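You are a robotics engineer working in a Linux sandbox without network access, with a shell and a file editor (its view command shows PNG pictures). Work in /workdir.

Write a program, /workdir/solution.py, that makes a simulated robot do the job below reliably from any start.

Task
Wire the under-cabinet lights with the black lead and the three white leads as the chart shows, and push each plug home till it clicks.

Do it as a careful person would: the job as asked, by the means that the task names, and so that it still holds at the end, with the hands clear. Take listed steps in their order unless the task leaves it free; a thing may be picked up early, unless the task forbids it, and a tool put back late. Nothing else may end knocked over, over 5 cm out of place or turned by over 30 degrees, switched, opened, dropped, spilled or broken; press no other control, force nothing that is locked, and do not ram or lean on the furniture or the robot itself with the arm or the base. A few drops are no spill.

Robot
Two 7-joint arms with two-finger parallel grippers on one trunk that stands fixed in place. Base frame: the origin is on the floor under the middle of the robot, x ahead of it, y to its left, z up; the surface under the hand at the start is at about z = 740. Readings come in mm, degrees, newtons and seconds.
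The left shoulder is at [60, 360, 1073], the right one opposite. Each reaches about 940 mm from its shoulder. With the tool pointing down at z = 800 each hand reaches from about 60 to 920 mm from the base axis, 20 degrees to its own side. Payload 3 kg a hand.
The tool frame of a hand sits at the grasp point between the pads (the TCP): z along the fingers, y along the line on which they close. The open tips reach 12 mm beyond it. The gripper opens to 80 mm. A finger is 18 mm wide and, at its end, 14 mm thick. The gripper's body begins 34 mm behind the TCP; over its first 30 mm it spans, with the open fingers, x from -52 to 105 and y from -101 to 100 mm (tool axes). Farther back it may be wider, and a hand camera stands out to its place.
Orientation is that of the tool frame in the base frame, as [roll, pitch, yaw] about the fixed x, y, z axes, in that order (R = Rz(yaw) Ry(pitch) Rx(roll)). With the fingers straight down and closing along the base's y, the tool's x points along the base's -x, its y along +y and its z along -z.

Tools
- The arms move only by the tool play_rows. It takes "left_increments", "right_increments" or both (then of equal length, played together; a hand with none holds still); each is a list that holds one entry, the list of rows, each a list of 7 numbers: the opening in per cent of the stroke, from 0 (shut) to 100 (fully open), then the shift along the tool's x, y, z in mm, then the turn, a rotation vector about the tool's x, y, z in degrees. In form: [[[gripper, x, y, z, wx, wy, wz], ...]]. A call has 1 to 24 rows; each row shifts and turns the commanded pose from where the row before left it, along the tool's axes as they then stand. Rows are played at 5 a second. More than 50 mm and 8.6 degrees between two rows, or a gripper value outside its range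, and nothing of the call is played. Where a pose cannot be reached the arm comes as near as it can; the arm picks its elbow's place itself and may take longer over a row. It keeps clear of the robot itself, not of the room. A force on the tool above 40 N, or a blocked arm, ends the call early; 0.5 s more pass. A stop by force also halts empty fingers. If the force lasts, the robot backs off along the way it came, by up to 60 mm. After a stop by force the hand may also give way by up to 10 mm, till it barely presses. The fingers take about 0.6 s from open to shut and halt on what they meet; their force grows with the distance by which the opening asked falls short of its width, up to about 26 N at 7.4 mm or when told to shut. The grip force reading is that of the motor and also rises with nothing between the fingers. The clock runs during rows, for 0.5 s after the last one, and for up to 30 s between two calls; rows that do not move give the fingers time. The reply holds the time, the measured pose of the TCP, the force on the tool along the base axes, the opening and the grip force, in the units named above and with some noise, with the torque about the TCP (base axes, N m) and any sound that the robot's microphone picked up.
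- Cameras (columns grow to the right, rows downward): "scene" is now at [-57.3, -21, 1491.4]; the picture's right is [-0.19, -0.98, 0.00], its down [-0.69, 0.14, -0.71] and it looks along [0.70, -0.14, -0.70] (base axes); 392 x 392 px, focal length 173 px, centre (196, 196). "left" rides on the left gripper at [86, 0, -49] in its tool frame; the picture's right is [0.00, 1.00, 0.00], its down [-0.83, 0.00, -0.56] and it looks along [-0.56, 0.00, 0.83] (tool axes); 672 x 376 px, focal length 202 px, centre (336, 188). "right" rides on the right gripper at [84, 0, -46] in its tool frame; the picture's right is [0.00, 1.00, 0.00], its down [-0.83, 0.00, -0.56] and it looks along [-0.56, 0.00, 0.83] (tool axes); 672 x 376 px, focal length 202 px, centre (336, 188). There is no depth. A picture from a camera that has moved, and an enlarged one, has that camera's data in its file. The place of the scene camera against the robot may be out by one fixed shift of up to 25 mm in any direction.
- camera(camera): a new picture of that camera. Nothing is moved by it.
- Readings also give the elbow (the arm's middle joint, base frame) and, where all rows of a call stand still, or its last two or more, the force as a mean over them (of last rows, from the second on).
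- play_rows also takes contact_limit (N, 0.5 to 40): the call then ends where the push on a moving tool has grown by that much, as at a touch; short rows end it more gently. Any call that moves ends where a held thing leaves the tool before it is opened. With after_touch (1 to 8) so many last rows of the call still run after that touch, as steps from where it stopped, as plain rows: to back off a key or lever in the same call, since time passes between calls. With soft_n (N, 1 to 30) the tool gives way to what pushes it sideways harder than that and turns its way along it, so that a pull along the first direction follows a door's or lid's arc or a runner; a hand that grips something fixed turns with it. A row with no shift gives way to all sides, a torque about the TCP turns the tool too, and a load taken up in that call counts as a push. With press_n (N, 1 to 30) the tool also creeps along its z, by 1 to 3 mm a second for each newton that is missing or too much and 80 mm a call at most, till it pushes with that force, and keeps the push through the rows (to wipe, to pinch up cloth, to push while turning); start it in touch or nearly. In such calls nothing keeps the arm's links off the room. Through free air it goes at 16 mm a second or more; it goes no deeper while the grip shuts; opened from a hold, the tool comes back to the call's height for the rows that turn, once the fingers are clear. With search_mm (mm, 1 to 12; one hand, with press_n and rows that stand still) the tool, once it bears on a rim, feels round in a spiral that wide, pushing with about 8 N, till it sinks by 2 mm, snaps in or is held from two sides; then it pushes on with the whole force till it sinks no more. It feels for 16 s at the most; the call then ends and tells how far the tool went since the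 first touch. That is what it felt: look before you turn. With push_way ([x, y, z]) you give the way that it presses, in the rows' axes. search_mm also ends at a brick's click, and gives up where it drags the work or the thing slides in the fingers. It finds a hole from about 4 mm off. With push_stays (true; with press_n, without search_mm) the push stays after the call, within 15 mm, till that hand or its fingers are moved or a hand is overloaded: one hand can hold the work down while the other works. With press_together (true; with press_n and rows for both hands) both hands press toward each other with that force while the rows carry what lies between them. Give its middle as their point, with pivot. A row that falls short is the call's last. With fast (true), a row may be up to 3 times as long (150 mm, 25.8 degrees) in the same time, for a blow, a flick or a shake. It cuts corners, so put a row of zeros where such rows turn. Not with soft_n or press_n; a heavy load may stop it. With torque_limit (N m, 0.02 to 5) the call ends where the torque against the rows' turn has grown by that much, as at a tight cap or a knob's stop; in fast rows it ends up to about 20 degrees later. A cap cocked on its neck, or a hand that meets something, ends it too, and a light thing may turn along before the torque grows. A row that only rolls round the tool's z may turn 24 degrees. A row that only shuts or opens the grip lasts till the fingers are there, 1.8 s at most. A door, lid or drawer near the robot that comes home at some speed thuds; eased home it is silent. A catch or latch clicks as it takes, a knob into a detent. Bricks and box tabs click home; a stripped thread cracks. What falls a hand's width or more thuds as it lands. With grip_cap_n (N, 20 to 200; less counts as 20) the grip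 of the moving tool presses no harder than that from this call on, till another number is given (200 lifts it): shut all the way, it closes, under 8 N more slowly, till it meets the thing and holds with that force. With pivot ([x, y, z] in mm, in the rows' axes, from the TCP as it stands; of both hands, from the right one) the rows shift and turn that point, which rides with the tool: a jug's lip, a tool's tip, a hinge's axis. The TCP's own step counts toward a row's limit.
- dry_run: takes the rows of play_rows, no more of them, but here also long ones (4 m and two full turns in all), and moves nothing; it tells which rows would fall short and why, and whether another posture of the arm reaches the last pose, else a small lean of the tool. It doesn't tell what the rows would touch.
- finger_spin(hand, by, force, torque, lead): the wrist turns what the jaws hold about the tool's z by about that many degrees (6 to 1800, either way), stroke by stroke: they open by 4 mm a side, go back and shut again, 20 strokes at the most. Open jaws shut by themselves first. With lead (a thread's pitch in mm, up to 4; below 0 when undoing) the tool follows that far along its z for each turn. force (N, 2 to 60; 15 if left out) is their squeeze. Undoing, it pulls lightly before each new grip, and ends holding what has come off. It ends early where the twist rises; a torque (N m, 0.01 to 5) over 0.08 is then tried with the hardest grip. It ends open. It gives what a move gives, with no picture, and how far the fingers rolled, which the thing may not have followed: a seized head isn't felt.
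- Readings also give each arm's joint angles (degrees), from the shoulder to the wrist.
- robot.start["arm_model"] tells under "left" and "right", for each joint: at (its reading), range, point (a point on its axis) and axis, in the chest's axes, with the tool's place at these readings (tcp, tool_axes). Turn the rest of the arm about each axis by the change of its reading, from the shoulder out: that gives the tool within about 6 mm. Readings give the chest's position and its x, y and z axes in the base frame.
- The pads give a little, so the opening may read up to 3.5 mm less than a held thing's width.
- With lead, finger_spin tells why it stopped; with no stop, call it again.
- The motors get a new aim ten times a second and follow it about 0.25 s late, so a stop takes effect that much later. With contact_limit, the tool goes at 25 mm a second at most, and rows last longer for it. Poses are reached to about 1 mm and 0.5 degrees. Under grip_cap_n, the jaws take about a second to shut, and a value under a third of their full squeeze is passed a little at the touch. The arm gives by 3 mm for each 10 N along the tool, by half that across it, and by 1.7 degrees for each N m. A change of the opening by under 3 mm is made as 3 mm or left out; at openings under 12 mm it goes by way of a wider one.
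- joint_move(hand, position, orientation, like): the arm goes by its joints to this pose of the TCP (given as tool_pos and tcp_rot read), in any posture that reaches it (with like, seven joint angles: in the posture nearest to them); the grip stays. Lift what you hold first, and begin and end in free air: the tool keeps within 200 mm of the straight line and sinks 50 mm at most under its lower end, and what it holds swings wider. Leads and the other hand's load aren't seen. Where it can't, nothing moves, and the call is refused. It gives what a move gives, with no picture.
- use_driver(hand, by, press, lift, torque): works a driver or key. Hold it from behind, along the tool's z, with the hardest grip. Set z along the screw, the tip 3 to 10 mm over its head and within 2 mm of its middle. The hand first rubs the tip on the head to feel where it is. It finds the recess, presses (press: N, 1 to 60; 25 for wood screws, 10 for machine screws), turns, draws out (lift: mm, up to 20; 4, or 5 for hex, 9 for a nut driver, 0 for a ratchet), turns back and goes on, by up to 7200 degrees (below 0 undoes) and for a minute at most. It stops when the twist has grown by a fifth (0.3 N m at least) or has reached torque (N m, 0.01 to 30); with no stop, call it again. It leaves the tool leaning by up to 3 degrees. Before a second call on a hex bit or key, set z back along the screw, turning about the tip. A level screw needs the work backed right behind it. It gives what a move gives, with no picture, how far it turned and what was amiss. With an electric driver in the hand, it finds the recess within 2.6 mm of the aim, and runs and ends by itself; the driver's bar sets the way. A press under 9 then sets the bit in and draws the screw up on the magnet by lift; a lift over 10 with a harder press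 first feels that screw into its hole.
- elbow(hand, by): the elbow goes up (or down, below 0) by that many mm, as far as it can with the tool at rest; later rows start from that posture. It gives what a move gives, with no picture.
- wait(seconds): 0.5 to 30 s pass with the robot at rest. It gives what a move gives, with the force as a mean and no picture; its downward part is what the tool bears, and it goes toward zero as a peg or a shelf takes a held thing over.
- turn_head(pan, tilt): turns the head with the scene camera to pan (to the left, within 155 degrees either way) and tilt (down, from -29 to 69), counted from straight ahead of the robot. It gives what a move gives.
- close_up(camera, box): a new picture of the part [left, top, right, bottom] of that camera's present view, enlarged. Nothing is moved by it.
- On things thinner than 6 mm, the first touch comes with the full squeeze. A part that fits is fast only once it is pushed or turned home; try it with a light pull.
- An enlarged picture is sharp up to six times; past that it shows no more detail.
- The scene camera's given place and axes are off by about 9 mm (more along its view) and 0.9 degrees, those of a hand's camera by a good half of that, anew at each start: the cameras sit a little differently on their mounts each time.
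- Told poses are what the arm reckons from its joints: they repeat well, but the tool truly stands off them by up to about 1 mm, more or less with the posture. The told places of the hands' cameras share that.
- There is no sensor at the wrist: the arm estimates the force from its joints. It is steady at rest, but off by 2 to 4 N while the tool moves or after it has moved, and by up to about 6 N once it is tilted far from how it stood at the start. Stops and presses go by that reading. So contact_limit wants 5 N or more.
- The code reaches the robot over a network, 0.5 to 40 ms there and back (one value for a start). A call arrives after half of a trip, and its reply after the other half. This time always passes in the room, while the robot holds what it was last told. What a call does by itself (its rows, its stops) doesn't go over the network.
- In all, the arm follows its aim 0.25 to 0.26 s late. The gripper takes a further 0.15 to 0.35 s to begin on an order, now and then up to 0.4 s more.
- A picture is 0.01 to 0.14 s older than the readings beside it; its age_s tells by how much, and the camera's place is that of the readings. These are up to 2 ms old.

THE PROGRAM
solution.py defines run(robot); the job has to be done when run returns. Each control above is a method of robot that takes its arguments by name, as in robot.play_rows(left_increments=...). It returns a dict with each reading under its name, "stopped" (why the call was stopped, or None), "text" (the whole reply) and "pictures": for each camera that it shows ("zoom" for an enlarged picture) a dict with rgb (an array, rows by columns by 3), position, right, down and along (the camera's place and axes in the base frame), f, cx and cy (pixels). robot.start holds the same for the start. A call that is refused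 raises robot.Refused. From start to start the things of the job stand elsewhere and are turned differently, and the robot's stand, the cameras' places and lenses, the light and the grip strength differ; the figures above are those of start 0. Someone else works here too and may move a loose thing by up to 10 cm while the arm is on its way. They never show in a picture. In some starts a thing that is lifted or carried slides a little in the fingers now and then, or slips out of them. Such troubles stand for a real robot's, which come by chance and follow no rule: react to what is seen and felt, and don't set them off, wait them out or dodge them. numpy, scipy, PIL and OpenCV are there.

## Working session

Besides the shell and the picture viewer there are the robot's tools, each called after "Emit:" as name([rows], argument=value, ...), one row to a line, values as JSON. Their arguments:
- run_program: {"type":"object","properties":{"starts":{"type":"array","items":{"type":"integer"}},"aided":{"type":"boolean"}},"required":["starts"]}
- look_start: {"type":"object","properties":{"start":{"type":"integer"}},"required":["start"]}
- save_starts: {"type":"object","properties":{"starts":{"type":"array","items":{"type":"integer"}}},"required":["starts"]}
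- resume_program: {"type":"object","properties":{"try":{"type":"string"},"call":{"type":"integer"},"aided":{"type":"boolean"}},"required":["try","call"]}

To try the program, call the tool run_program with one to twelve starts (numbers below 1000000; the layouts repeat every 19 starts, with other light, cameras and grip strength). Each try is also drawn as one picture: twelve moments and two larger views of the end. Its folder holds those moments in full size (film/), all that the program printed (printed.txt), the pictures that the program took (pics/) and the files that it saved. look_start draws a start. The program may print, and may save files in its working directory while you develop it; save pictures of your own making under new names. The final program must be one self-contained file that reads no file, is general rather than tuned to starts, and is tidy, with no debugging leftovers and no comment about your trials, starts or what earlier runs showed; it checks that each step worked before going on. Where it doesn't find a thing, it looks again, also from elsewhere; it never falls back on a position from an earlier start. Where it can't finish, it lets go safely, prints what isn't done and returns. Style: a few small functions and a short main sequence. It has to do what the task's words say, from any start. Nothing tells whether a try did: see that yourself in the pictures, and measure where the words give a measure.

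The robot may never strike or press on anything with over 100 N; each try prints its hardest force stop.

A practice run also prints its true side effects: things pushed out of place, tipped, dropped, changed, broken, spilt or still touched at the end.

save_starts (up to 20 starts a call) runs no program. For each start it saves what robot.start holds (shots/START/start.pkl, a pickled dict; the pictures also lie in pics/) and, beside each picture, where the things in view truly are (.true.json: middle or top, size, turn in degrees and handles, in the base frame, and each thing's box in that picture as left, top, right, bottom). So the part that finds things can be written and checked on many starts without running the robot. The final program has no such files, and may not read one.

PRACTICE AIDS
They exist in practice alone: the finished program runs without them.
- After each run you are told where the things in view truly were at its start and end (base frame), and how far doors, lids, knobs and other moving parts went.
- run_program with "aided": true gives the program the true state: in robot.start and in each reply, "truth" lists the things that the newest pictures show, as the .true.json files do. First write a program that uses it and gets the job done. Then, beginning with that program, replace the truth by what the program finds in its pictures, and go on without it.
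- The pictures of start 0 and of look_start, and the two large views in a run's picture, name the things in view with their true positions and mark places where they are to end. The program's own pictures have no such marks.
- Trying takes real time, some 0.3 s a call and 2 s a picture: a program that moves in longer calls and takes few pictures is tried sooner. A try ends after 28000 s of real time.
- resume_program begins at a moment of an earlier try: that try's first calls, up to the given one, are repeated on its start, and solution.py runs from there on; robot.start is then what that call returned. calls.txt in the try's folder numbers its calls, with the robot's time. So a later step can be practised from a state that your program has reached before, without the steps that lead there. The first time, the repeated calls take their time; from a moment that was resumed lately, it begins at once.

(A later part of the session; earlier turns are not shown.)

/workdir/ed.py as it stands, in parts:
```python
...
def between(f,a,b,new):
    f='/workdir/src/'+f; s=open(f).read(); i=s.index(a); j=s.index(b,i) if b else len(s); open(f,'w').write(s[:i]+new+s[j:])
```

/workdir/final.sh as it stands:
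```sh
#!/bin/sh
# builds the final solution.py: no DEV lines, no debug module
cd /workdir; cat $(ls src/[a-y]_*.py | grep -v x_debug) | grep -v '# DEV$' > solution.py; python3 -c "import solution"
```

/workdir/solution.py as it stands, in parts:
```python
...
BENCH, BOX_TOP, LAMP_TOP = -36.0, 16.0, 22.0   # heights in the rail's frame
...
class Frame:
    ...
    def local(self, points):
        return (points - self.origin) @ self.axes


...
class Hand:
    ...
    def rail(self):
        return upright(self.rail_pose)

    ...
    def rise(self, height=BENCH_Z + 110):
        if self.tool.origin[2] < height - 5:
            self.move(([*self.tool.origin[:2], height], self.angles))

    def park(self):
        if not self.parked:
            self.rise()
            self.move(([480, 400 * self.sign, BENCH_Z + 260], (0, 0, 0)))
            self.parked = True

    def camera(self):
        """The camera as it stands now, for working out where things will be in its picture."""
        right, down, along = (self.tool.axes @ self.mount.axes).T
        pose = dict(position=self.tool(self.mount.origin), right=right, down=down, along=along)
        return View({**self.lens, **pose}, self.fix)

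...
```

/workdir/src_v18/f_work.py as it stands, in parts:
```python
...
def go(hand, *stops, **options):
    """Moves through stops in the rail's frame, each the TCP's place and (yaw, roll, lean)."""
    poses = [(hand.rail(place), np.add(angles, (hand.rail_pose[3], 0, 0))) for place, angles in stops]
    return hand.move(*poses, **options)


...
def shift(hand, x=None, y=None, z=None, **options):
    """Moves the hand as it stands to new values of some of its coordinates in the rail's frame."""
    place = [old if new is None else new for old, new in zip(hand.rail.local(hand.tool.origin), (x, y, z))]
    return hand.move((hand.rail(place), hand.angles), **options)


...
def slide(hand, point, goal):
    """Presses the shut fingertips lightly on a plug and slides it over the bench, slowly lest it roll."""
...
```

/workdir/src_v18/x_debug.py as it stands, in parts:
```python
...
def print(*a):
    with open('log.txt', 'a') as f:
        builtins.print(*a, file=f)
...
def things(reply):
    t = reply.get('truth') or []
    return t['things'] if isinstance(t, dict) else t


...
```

```bash
cd /workdir; ls runs/018_start163 runs/018_start163/pics | head -30; cat runs/018_start163/printed.txt; grep -v -e close_up -e camera runs/018_start163/calls.txt | awk '{printf "%s ", $0; if (NR%6==0) print ""}' | cut -c1-260 | head -50
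```

```text
runs/018_start163:
calls.txt
film
film.png
pics
printed.txt
solution.py

runs/018_start163/pics:
000_left.json
000_left.png
000_right.json
000_right.png
000_scene.json
000_scene.png
003_left.json
003_left.png
006_zoom.json
006_zoom.png
008_zoom.json
008_zoom.png
011_zoom.json
011_zoom.png
013_zoom.json
013_zoom.png
015_zoom.json
015_zoom.png
021_zoom.json
021_zoom.png
023_zoom.json
All eight plugs have clicked home.
1 1.9 s play_rows 2 4.3 s play_rows 4 7.3 s play_rows 6 9.6 s play_rows 8 13.0 s play_rows 10 15.5 s play_rows 
12 17.6 s play_rows 14 19.3 s play_rows 15 22.0 s play_rows 16 25.0 s play_rows 18 27.2 s play_rows 20 30.6 s play_rows 
22 33.3 s play_rows 24 35.4 s play_rows 26 37.6 s play_rows 28 40.1 s play_rows 31 43.8 s play_rows 38 62.4 s play_rows 
39 64.9 s play_rows 40 66.6 s play_rows 41 69.9 s play_rows 42 71.5 s play_rows 43 73.8 s play_rows 50 91.5 s play_rows 
52 93.5 s play_rows 53 95.2 s play_rows 54 96.4 s play_rows 55 97.3 s play_rows 56 102.6 s play_rows 57 105.5 s play_rows 
58 106.9 s play_rows 59 108.2 s play_rows 60 109.3 s play_rows 61 110.8 s play_rows 62 112.3 s play_rows 63 113.9 s play_rows 
64 115.4 s play_rows 65 116.9 s play_rows 66 118.5 s play_rows 67 120.0 s play_rows 68 121.3 s play_rows 69 122.4 s play_rows 
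70 123.3 s play_rows 71 124.7 s play_rows 72 126.8 s play_rows 79 145.1 s play_rows 81 147.1 s play_rows 82 148.8 s play_rows 
83 150.0 s play_rows 84 150.9 s play_rows 85 156.4 s play_rows 86 160.2 s play_rows 87 161.7 s play_rows 88 163.0 s play_rows 
89 164.2 s play_rows 90 165.7 s play_rows 91 167.2 s play_rows 92 168.7 s play_rows 93 170.2 s play_rows 94 171.8 s play_rows 
95 173.3 s play_rows 96 174.8 s play_rows 97 176.1 s play_rows 98 177.3 s play_rows 99 178.2 s play_rows 100 179.5 s play_rows 
101 181.8 s play_rows 108 199.9 s play_rows 110 202.0 s play_rows 111 203.7 s play_rows 112 204.8 s play_rows 113 205.8 s play_rows 
114 211.1 s play_rows 115 212.2 s play_rows 116 213.7 s play_rows 117 215.0 s play_rows 118 216.2 s play_rows 119 217.7 s play_rows 
120 219.2 s play_rows 121 220.7 s play_rows 122 222.2 s play_rows 123 223.8 s play_rows 124 225.3 s play_rows 125 226.8 s play_rows 
126 228.1 s play_rows 127 229.3 s play_rows 128 230.2 s play_rows 129 231.5 s play_rows 130 234.2 s play_rows 137 250.2 s play_rows 
138 253.5 s play_rows 140 255.5 s play_rows 141 257.2 s play_rows 142 258.4 s play_rows 143 259.3 s play_rows 144 264.6 s play_rows 
145 268.1 s play_rows 146 269.7 s play_rows 147 271.0 s play_rows 148 272.1 s play_rows 149 273.6 s play_rows 150 275.2 s play_rows 
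151 276.7 s play_rows 152 278.2 s play_rows 153 279.7 s play_rows 154 281.3 s play_rows 155 282.8 s play_rows 156 284.1 s play_rows 
157 285.2 s play_rows 158 286.2 s play_rows 159 287.5 s play_rows 160 289.4 s play_rows 167 306.8 s play_rows 169 308.8 s play_rows 
170 310.5 s play_rows 171 311.4 s play_rows 172 312.3 s play_rows 173 317.7 s play_rows 174 323.0 s play_rows 175 328.3 s play_rows 
176 332.2 s play_rows 177 333.7 s play_rows 178 335.1 s play_rows 179 336.2 s play_rows 180 337.7 s play_rows 181 339.2 s play_rows 
182 340.8 s play_rows 183 342.3 s play_rows 184 343.8 s play_rows 185 345.3 s play_rows 186 346.9 s play_rows 187 348.2 s play_rows 
188 349.1 s play_rows 189 350.0 s play_rows 190 351.4 s play_rows 191 353.3 s play_rows 198 369.8 s play_rows 200 371.9 s play_rows 
201 373.6 s play_rows 202 374.7 s play_rows 203 375.7 s play_rows 204 381.0 s play_rows 205 386.3 s play_rows 206 391.6 s play_rows 
207 396.9 s play_rows 208 402.3 s play_rows 209 407.6 s play_rows 210 410.1 s play_rows 211 411.4 s play_rows 212 412.8 s play_rows 
213 413.9 s play_rows 214 415.4 s play_rows 215 416.9 s play_rows 216 418.5 s play_rows 217 420.0 s play_rows 218 421.5 s play_rows 
219 423.0 s play_rows 220 424.6 s play_rows 221 425.9 s play_rows 222 426.8 s play_rows 223 427.7 s play_rows 224 429.1 s play_rows 
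225 431.0 s play_rows 232 447.1 s play_rows 233 449.6 s play_rows 234 451.3 s play_rows 235 456.6 s play_rows 236 458.9 s play_rows 
237 460.5 s play_rows 238 462.8 s play_rows 245 481.0 s play_rows 247 483.0 s play_rows 248 484.7 s play_rows 249 485.9 s play_rows 
250 486.8 s play_rows 251 488.3 s play_rows 252 493.6 s play_rows 253 498.9 s play_rows 254 499.9 s play_rows 255 502.0 s play_rows 
256 502.9 s play_rows 257 503.8 s play_rows 258 505.4 s play_rows 259 508.9 s play_rows 266 524.5 s play_rows 268 526.6 s play_rows 
269 528.3 s play_rows 270 529.4 s play_rows 271 530.3 s play_rows 272 535.7 s play_rows 273 536.8 s play_rows 274 538.3 s play_rows 
275 539.6 s play_rows 276 540.8 s play_rows 277 542.3 s play_rows 278 543.8 s play_rows 279 545.3 s play_rows 280 546.9 s play_rows 
281 548.4 s play_rows 282 549.9 s play_rows 283 551.2 s play_rows 284 552.4 s play_rows 285 553.3 s play_rows 286 554.6 s play_rows 
287 556.7 s play_rows 294 574.0 s play_rows 296 575.9 s play_rows 297 577.7 s play_rows 298 578.8 s play_rows 299 579.7 s play_rows 
300 585.0 s play_rows 301 590.4 s play_rows 302 595.7 s play_rows 303 598.6 s play_rows 304 600.1 s play_rows 305 601.8 s play_rows 
306 602.9 s play_rows 307 604.4 s play_rows 308 605.9 s play_rows 309 607.5 s play_rows 310 609.0 s play_rows 311 610.5 s play_rows 
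312 612.0 s play_rows 313 613.4 s play_rows 314 614.5 s play_rows 315 615.4 s play_rows 316 616.7 s play_rows 317 619.0 s play_rows 
324 634.8 s play_rows 
```

View /workdir/runs/018_start163/film.png

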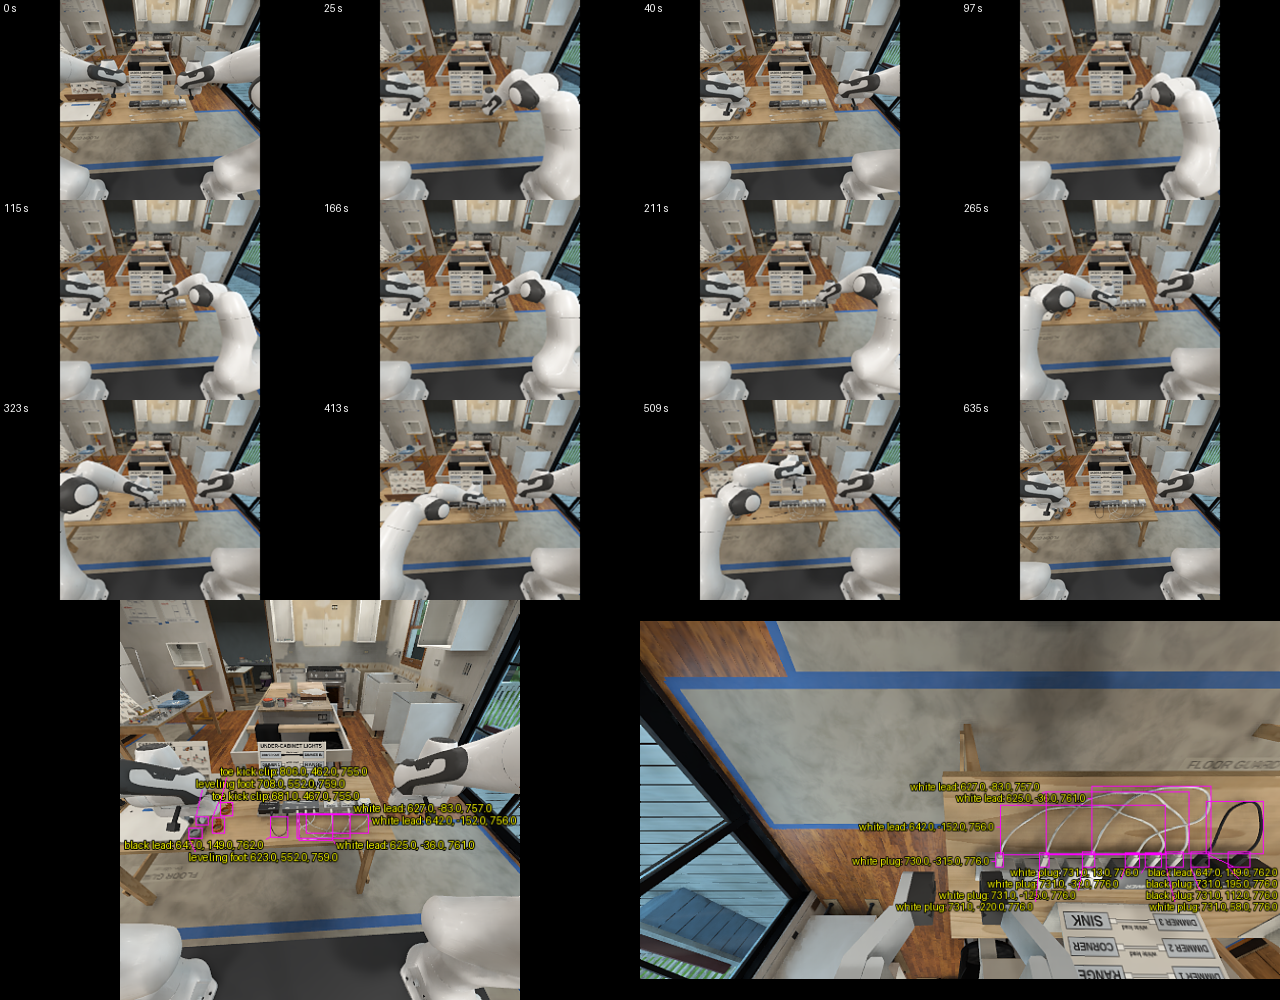

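```bash
cd /workdir && python3 - <<'E'
from ed import *
between('f_work.py', "def slide(hand, point, goal):", "# ---------------------------------------------------------------- plugging in", '''def slide(hand, point, goal):
    """Feels for a plug with the shut fingertips, bears on it lightly and slides it along, slowly lest it roll."""
    hand.opening, angles = 0, (0, 0, 0)
    hand.rise()
    go(hand, ([*point[:2], 75], angles), ([*point[:2], 30], angles))
    clear = shift(hand, z=BENCH + 30, speed=25, contact_limit=8)
    if clear and not shift(hand, z=BENCH + 18, speed=5, contact_limit=6):
        print(' pressed', hand.reply['stopped'][:90], hand.rail.local(hand.tool.origin).round(1), hand.force.round(1))  # DEV
        height = hand.rail.local(hand.tool.origin)[2] - 1.7
        go(hand, ([*point[:2], height], angles), ([*goal[:2], height], angles), speed=7, contact_limit=18)
        print(' slid', hand.reply['stopped'], hand.rail.local(hand.tool.origin).round(1), hand.force.round(1))  # DEV
    hand.rise()


''')
E
cat $(ls src/[a-x]_*.py) > solution.py; cat >> solution.py <<'E'

def run(robot):
    hands = [Hand(robot, 'left'), Hand(robot, 'right')]
    for h in hands:
        h.rail_pose = np.array([744.5, -31.7, 776, 0])
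    def plugs(r):
        return [(np.array(t['centre']), t) for t in things(r) if 'plug' in t['name']]
    hands[0].park(); hands[1].park()
    P = plugs(robot.camera(camera='scene'))
    for k, (c, t) in enumerate(P):
        now = plugs(robot.camera(camera='scene'))
        c = min(now, key=lambda p: np.linalg.norm(p[0] - c))[0]
        hand = hands[0] if c[1] > 0 else hands[1]
        p = hand.rail.local(c)
        p[0] = min(p[0], -14)
        g = p + [-35 if p[0] > -110 else 35, (-15, 0, 15)[k % 3], 0]
        print('PLUG', c, 'goal', (g - p).round())
        slide(hand, p, g)
        d = min(plugs(robot.camera(camera=hand.side)), key=lambda q: np.linalg.norm(q[0] - hand.rail(g)))[0]
        print('   moved', (d - c).round(1))
        hand.park()
E
python3 -c "import solution"
```

```text
(no output)
```

Emit:
run_program(starts=[163,76,86,154], aided=true)

```text
start 163: the program ran to its end; ended at 158 s after 75 calls; force stops 0; side effects: none; picture: runs/019_start163/film.png
truly, at the start (base frame, mm): black lead middle [719.0, 8.0, 743.0]; black plug middle [721.0, 164.0, 746.0], turned -54.0 degrees; black plug middle [717.0, -148.0, 746.0], turned -74.0 degrees; white lead middle [694.0, -105.0, 743.0]; white plug middle [690.0, 131.0, 746.0], turned -16.0 degrees; white plug middle [700.0, -340.0, 746.0], turned 141.0 degrees; white lead middle [669.0, 2.0, 743.0]; white plug middle [631.0, 235.0, 746.0], turned 16.0 degrees; white plug middle [706.0, -230.0, 746.0], turned -82.0 degrees; white lead middle [581.0, -26.0, 743.0]; white plug middle [576.0, 210.0, 746.0], turned 63.0 degrees; white plug middle [586.0, -262.0, 746.0], turned 102.0 degrees; toe kick clip middle [681.0, 467.0, 755.0], turned -80.0 degrees; leveling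 foot middle [623.0, 552.0, 759.0], turned -90.0 degrees; toe kick clip middle [806.0, 462.0, 755.0], turned -105.0 degrees; leveling foot middle [708.0, 552.0, 759.0], turned -90.0 degrees
truly, at the end (base frame, mm): black lead middle [693.0, -6.0, 743.0]; black plug middle [687.0, 149.0, 746.0], turned 3.0 degrees; black plug middle [686.0, -162.0, 746.0], turned -169.0 degrees; white lead middle [660.0, -98.0, 743.0]; white plug middle [653.0, 136.0, 746.0], turned 139.0 degrees; white plug middle [662.0, -332.0, 746.0], turned -169.0 degrees; white lead middle [635.0, 17.0, 743.0]; white plug middle [666.0, 249.0, 746.0], turned 68.0 degrees; white plug middle [662.0, -212.0, 746.0], turned -70.0 degrees; white lead middle [599.0, -37.0, 743.0]; white plug middle [610.0, 197.0, 746.0], turned 65.0 degrees; white plug middle [621.0, -271.0, 746.0], turned 120.0 degrees; leveling foot middle [623.0, 552.0, 759.0], turned -90.0 degrees; toe kick clip middle [681.0, 467.0, 755.0], turned -80.0 degrees; leveling foot middle [708.0, 552.0, 759.0], turned -90.0 degrees; toe kick clip middle [806.0, 462.0, 755.0], turned -105.0 degrees

start 76: the program ran to its end; ended at 159 s after 75 calls; force stops 0; side effects: none; picture: runs/019_start76/film.png
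truly, at the start (base frame, mm): black lead middle [689.0, 110.0, 743.0]; black plug middle [688.0, 266.0, 746.0], turned 23.0 degrees; black plug middle [691.0, -46.0, 746.0], turned 93.0 degrees; white lead middle [659.0, -82.0, 744.0]; white plug middle [680.0, 151.0, 746.0], turned 140.0 degrees; white plug middle [669.0, -311.0, 746.0], turned -164.0 degrees; white lead middle [676.0, -139.0, 743.0]; white plug middle [623.0, 91.0, 746.0], turned -75.0 degrees; white plug middle [725.0, -369.0, 746.0], turned 79.0 degrees; white lead middle [620.0, 3.0, 743.0]; white plug middle [647.0, 237.0, 746.0], turned -99.0 degrees; white plug middle [592.0, -231.0, 746.0], turned 84.0 degrees; toe kick clip middle [681.0, 467.0, 755.0], turned -80.0 degrees
truly, at the end (base frame, mm): black lead middle [676.0, 102.0, 743.0]; black plug middle [657.0, 254.0, 746.0], turned -58.0 degrees; black plug middle [663.0, -52.0, 746.0], turned 140.0 degrees; white lead middle [648.0, -82.0, 744.0]; white plug middle [666.0, 153.0, 746.0], turned 85.0 degrees; white plug middle [630.0, -316.0, 746.0], turned 104.0 degrees; white lead middle [653.0, -137.0, 743.0]; white plug middle [650.0, 98.0, 746.0], turned -86.0 degrees; white plug middle [692.0, -365.0, 746.0], turned 139.0 degrees; white lead middle [640.0, 5.0, 743.0]; white plug middle [608.0, 230.0, 746.0], turned 149.0 degrees; white plug middle [625.0, -229.0, 746.0], turned 129.0 degrees; leveling foot middle [623.0, 552.0, 759.0], turned -90.0 degrees; toe kick clip middle [681.0, 467.0, 755.0], turned -80.0 degrees; leveling foot middle [708.0, 552.0, 759.0], turned -90.0 degrees; toe kick clip middle [806.0, 462.0, 755.0], turned -105.0 degrees

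start 86: the program ran to its end; ended at 155 s after 73 calls; force stops 0; side effects: none; picture: runs/019_start86/film.png
truly, at the start (base frame, mm): black lead middle [756.0, 126.0, 743.0]; black plug middle [762.0, 282.0, 746.0], turned -15.0 degrees; black plug middle [750.0, -29.0, 746.0], turned -81.0 degrees; white lead middle [711.0, 20.0, 744.0]; white plug middle [724.0, 254.0, 747.0], turned -100.0 degrees; white plug middle [715.0, -215.0, 746.0], turned 170.0 degrees; white lead middle [675.0, -9.0, 743.0]; white plug middle [671.0, 227.0, 746.0], turned 63.0 degrees; white plug middle [679.0, -245.0, 746.0], turned 102.0 degrees; white lead middle [717.0, 87.0, 743.0]; white plug middle [695.0, 321.0, 746.0], turned -178.0 degrees; white plug middle [736.0, -148.0, 746.0], turned 34.0 degrees; toe kick clip middle [731.0, 517.0, 755.0], turned -80.0 degrees; leveling foot middle [673.0, 602.0, 759.0], turned -90.0 degrees
truly, at the end (base frame, mm): black lead middle [756.0, 126.0, 743.0]; black plug middle [762.0, 282.0, 746.0], turned -15.0 degrees; black plug middle [750.0, -29.0, 746.0], turned -81.0 degrees; white lead middle [684.0, 12.0, 744.0]; white plug middle [665.0, 246.0, 746.0], turned -85.0 degrees; white plug middle [682.0, -223.0, 746.0], turned 162.0 degrees; white lead middle [654.0, 3.0, 743.0]; white plug middle [619.0, 232.0, 746.0], turned 100.0 degrees; white plug middle [632.0, -229.0, 746.0], turned 66.0 degrees; white lead middle [683.0, 85.0, 743.0]; white plug middle [623.0, 311.0, 746.0], turned -179.0 degrees; white plug middle [705.0, -149.0, 746.0], turned 14.0 degrees; leveling foot middle [673.0, 602.0, 759.0], turned -90.0 degrees; toe kick clip middle [731.0, 517.0, 755.0], turned -80.0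 degrees; leveling foot middle [758.0, 602.0, 759.0], turned -90.0 degrees

start 154: the program ran to its end; ended at 160 s after 75 calls; force stops 0; side effects: none; picture: runs/019_start154/film.png
truly, at the start (base frame, mm): black lead middle [697.0, 121.0, 745.0]; black plug middle [717.0, 274.0, 746.0], turned 123.0 degrees; black plug middle [648.0, -26.0, 746.0], turned -117.0 degrees; white lead middle [665.0, -84.0, 743.0]; white plug middle [657.0, 151.0, 746.0], turned 66.0 degrees; white plug middle [672.0, -320.0, 746.0], turned 100.0 degrees; white lead middle [688.0, 51.0, 743.0]; white plug middle [657.0, 285.0, 746.0], turned 3.0 degrees; white plug middle [718.0, -183.0, 746.0], turned -3.0 degrees; white lead middle [597.0, 85.0, 743.0]; white plug middle [613.0, 320.0, 746.0], turned 58.0 degrees; white plug middle [581.0, -150.0, 746.0], turned 97.0 degrees; toe kick clip middle [681.0, 517.0, 755.0], turned -80.0 degrees; leveling foot middle [623.0, 602.0, 759.0], turned -90.0 degrees; leveling foot middle [708.0, 602.0, 759.0], turned -90.0 degrees; toe kick clip middle [806.0, 512.0, 755.0], turned -105.0 degrees
truly, at the end (base frame, mm): black lead middle [658.0, 102.0, 746.0]; black plug middle [684.0, 255.0, 746.0], turned -90.0 degrees; black plug middle [612.0, -47.0, 746.0], turned -112.0 degrees; white lead middle [646.0, -83.0, 743.0]; white plug middle [627.0, 151.0, 746.0], turned 95.0 degrees; white plug middle [640.0, -318.0, 746.0], turned 78.0 degrees; white lead middle [681.0, 51.0, 743.0]; white plug middle [651.0, 285.0, 746.0], turned 36.0 degrees; white plug middle [685.0, -183.0, 746.0], turned 71.0 degrees; white lead middle [608.0, 80.0, 743.0]; white plug middle [641.0, 313.0, 746.0], turned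 35.0 degrees; white plug middle [613.0, -153.0, 746.0], turned 140.0 degrees; leveling foot middle [623.0, 602.0, 759.0], turned -90.0 degrees; toe kick clip middle [681.0, 517.0, 755.0], turned -80.0 degrees; leveling foot middle [708.0, 602.0, 759.0], turned -90.0 degrees; toe kick clip middle [806.0, 512.0, 755.0], turned -105.0 degrees
```

```bash
cd /workdir && ./final.sh; cp final_v18.py solution.py; for d in runs/019*; do echo == $d; grep -v STOP $d/log.txt | sed -e 's/stopped in row \([0-9]*\) ([a-z]* hand)[^[]*/r\1 /' -e 's/  */ /g' | tr '\n' ' ' | sed 's/PLUG/\n/g' | cut -c1-220; echo; done; grep -h STOP runs/019_start76/log.txt | head -3
```

```text
== runs/019_start154

 [717. 274. 746.] goal [-35. -15. 0.]  pressed r10 [-27.4 305.9 -11.9] [-0.2 0.6 0.1]  slid None [-60.1 291.4 -11.8] [2.2 1.6 5.3]  moved [-33. -14. 0.] 
 [647. -45. 746.] goal [-35. 0. 0.]  pressed r11 [-97.9 -12.7 -12. ] [1.6 0.2 1.9]  slid None [-131.3 -13.6 -11.9] [2.9 0.1 3.8]  moved [-33. -1. 0.] 
 [657. 151. 746.] goal [-35. 15. 0.]  pressed r11 [-87.1 182.8 -11.6] [ 1.5 -0.7 1. ]  slid None [-120.1 195.8 -11.7] [ 0.8 -1.4 5. ]  moved [-33. 13. 0.] 
 [ 671. -304. 746.] goal [-35. -15. 0.]  pressed r11 [ -74.1 -271.5 -11.7] [-0.3 -0.3 0.9]  slid None [-104.7 -286.2 -11.8] [2.8 1.8 4.5]  moved [-31. -14. 0.] 
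 [657. 285. 746.] goal [-35. 0. 0.]  pressed r10 [-87.6 316.9 -11.7] [0. 0.4 3.2]  slid None [-121.3 316.8 -11.7] [ 1.8 -1.9 5. ]  moved [-33. 1. 0.] 
 [ 717. -176. 746.] goal [-35. 15. 0.]  pressed r10 [ -27.8 -144.4 -11.8] [2.1 0.2 2.3]  slid None [ -59.9 -131. -12. ] [ 3.1 -2. 3.9]  moved [-33. 9. 0.] 
 [612. 321. 746.] goal [ 35. -15. 0.]  pressed r9 [-132.1 351.8 -11.7] [ 2.4 -0.4 1.1]  slid None [-99.7 339.6 -11.9] [-3. 0.8 7.4]  moved [29. -8. 0.] 
 [ 581. -153. 746.] goal [35. 0. 0.]  pressed r12 [-163.4 -121.3 -11.9] [1.3 0.3 1. ]  slid None [-128.9 -120.9 -11.9] [-4.1 1.6 5.1]  moved [32. 0. 0.] 

== runs/019_start163

 [721. 164. 746.] goal [-35. -15. 0.]  pressed r10 [-22.2 196.6 -11.4] [0. 0.2 0.1]  slid None [-56.6 181.7 -11.2] [2.7 3. 4.4]  moved [-35. -14. 0.] 
 [ 719. -160. 746.] goal [-35. 0. 0.]  pressed r10 [ -24.9 -127.8 -11.5] [-3.1 -2.6 0. ]  slid None [ -59.1 -129.5 -11.8] [ 2. -2.2 3. ]  moved [-33. -2. 0.] 
 [674. 130. 746.] goal [-35. 15. 0.]  pressed r11 [-70.3 161.5 -11.7] [ 1.1 1.6 -0.3]  slid None [-103.2 175.1 -11.3] [ 2.7 -1.5 2.4]  moved [-33. 14. 0.] 
 [ 697. -325. 746.] goal [-35. -15. 0.]  pressed r9 [ -47.4 -293.2 -11.7] [-1.1 -1.8 -0.3]  slid None [ -80.5 -306.7 -11.7] [0.8 1.1 1.5]  moved [-34. -14. 0.] 
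 [630. 236. 746.] goal [35. 0. 0.]  pressed r10 [-114.8 267.6 -11.3] [0.2 0.6 1.1]  slid None [-79.2 267.4 -11.3] [-3.4 -1.2 3. ]  moved [33. 1. 0.] 
 [ 695. -225. 746.] goal [-35. 15. 0.]  pressed r10 [ -49.2 -193.2 -11.6] [-0.1 -1.7 -1.4]  slid None [ -82.2 -180.6 -11.7] [ 0.7 -2.5 2.2]  moved [-33. 13. 0.] 
 [576. 210. 746.] goal [ 35. -15. 0.]  pressed r9 [-169. 241.8 -11.4] [-1. 0.4 1.2]  slid None [-134.5 228.2 -11.4] [-2.8 1.3 5. ]  moved [ 34. -13. 0.] 
 [ 586. -272. 746.] goal [35. 0. 0.]  pressed r9 [-158.9 -240.5 -11.6] [-1.6 -0.2 -1.7]  slid None [-123.8 -239.2 -11.9] [-2.5 -0.5 3.9]  moved [35. 1. 0.] 

== runs/019_start76

 [688. 266. 746.] goal [-35. -15. 0.]  pressed r9 [-56.1 298.4 -11.9] [2.1 0.2 1.9]  slid None [-88.7 283.4 -12.2] [2.9 1.5 6.1]  moved [-32. -12. 0.] 
 [693. -51. 746.] goal [-35. 0. 0.]  pressed r11 [-51.7 -19.2 -11.8] [0.8 0.3 1. ]  slid None [-85.2 -19.9 -11.7] [1.7 0.3 2.7]  moved [-33. -1. 0.] 
 [677. 151. 746.] goal [-35. 15. 0.]  pressed r11 [-67.1 182.2 -12. ] [1.6 0.3 2.4]  slid None [-100.4 196.5 -12.1] [ 5.1 -2.7 6.4]  moved [-34. 14. 0.] 
 [ 666. -305. 746.] goal [-35. -15. 0.]  pressed r11 [ -77.8 -272.8 -11.8] [ 0.2 -1.3 2.8]  slid None [-111.6 -287.6 -11.6] [3.2 1.7 4.9]  moved [-35. -15. 0.] 
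 [622. 91. 746.] goal [35. 0. 0.]  pressed r11 [-122.5 122.4 -11.8] [1.2 0.3 3.2]  slid None [-88.3 122.8 -12.2] [-2.8 -2.2 7.2]  moved [33. 2. 0.] 
 [ 725. -368. 746.] goal [-35. 15. 0.]  pressed r10 [ -18.7 -335.9 -11.5] [ 1.5 0.2 -0.1]  slid None [ -52.2 -322.9 -11.7] [ 2.9 -0.9 2.7]  moved [-33. 8. 0.] 
 [641. 235. 746.] goal [-35. -15. 0.]  pressed r11 [-103.3 266.2 -12.1] [ 1.7 -0.9 1.7]  slid None [-136. 253.4 -12. ] [5.3 1.7 4.7]  moved [-33. -10. 0.] 
 [ 592. -228. 746.] goal [35. 0. 0.]  pressed r10 [-151.9 -196.4 -11.7] [0.6 0.4 1.1]  slid None [-118.3 -195.4 -11.9] [-1.3 1.3 5.5]  moved [33. -1. 0.] 

== runs/019_start86

 [762. 282. 746.] goal [-35. -15. 0.]  pressed r11 [-13.7 314. -11.9] [ 1.3 -0.9 1.5]  slid None [-47.5 300.3 -13.7] [ 2.8 -2.3 1.8]  moved [-60. -41. 0.] 
 [750. -29. 746.] goal [-35. 0. 0.]  moved [0. 0. 0.] 
 [702. 241. 746.] goal [-35. 15. 0.]  pressed r12 [-41.6 272. -11.8] [ 1.5 -0.2 1.3]  slid None [-75.5 286.5 -12.1] [ 3.3 -3.9 4.6]  moved [-34. 14. 0.] 
 [ 714. -213. 746.] goal [-35. -15. 0.]  pressed r11 [ -30.6 -181.4 -11.5] [-0.8 -2.3 -0.1]  slid None [ -62.8 -194.2 -11.3] [3.6 0.4 1.8]  moved [-32. -11. 0.] 
 [656. 225. 746.] goal [-35. 0. 0.]  pressed r10 [-87.8 257.4 -11.8] [-1.6 1.1 4.6]  slid None [-122.6 256. -11.9] [2.4 1.1 3.7]  moved [-35. -1. 0.] 
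 [ 666. -242. 746.] goal [-35. 15. 0.]  pressed r11 [ -78.2 -210.1 -11.4] [ 0.5 -1.4 0.1]  slid None [-110.9 -196.7 -11.3] [ 3.3 -5. 4.5]  moved [-34. 13. 0.] 
 [657. 316. 746.] goal [-35. -15. 0.]  pressed r9 [-88. 347.3 -11.8] [ 0.6 -0.6 0.5]  slid None [-119.2 335.1 -11.9] [3.4 1.1 3.8]  moved [-32. -9. 0.] 
 [ 740. -148. 746.] goal [-35. 0. 0.]  pressed r10 [ -13.8 -117. -11.5] [ 0.2 -1.8 -0.1]  slid None [ -48. -116.6 -11.2] [ 3.2 -2.2 3. ]  moved [-35. -1. 0.] 

  STOP left {'contact_limit': 6} stopped in row 9 (left hand): the force on the tool changed by as much as was asked; the commanded pose now lies on the row's line, as far along as th [688. 267. 764.]
  STOP right {'contact_limit': 6} stopped in row 11 (right hand): the force on the tool changed by as much as was asked; the commanded pose now lies on the row's line, as far along as  [693. -51. 764.]
  STOP left {'contact_limit': 6} stopped in row 11 (left hand): the force on the tool changed by as much as was asked; the commanded pose now lies on the row's line, as far along as t [677. 150. 764.]
```

```bash
cd /workdir && ./final.sh && cp -r src src_v19 && cp solution.py final_v19.py; sed -n '/^def slide/,/^# ---/p' solution.py; grep -c DEV solution.py; md5sum solution.py
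```

```text
def slide(hand, point, goal):
    """Feels for a plug with the shut fingertips, bears on it lightly and slides it along, slowly lest it roll."""
    hand.opening, angles = 0, (0, 0, 0)
    hand.rise()
    go(hand, ([*point[:2], 75], angles), ([*point[:2], 30], angles))
    clear = shift(hand, z=BENCH + 30, speed=25, contact_limit=8)
    if clear and not shift(hand, z=BENCH + 18, speed=5, contact_limit=6):
        height = hand.rail.local(hand.tool.origin)[2] - 1.7
        go(hand, ([*point[:2], height], angles), ([*goal[:2], height], angles), speed=7, contact_limit=18)
    hand.rise()


# ---------------------------------------------------------------- plugging in
0
419acc2621025f49504bf1f757a6b893  solution.py
```

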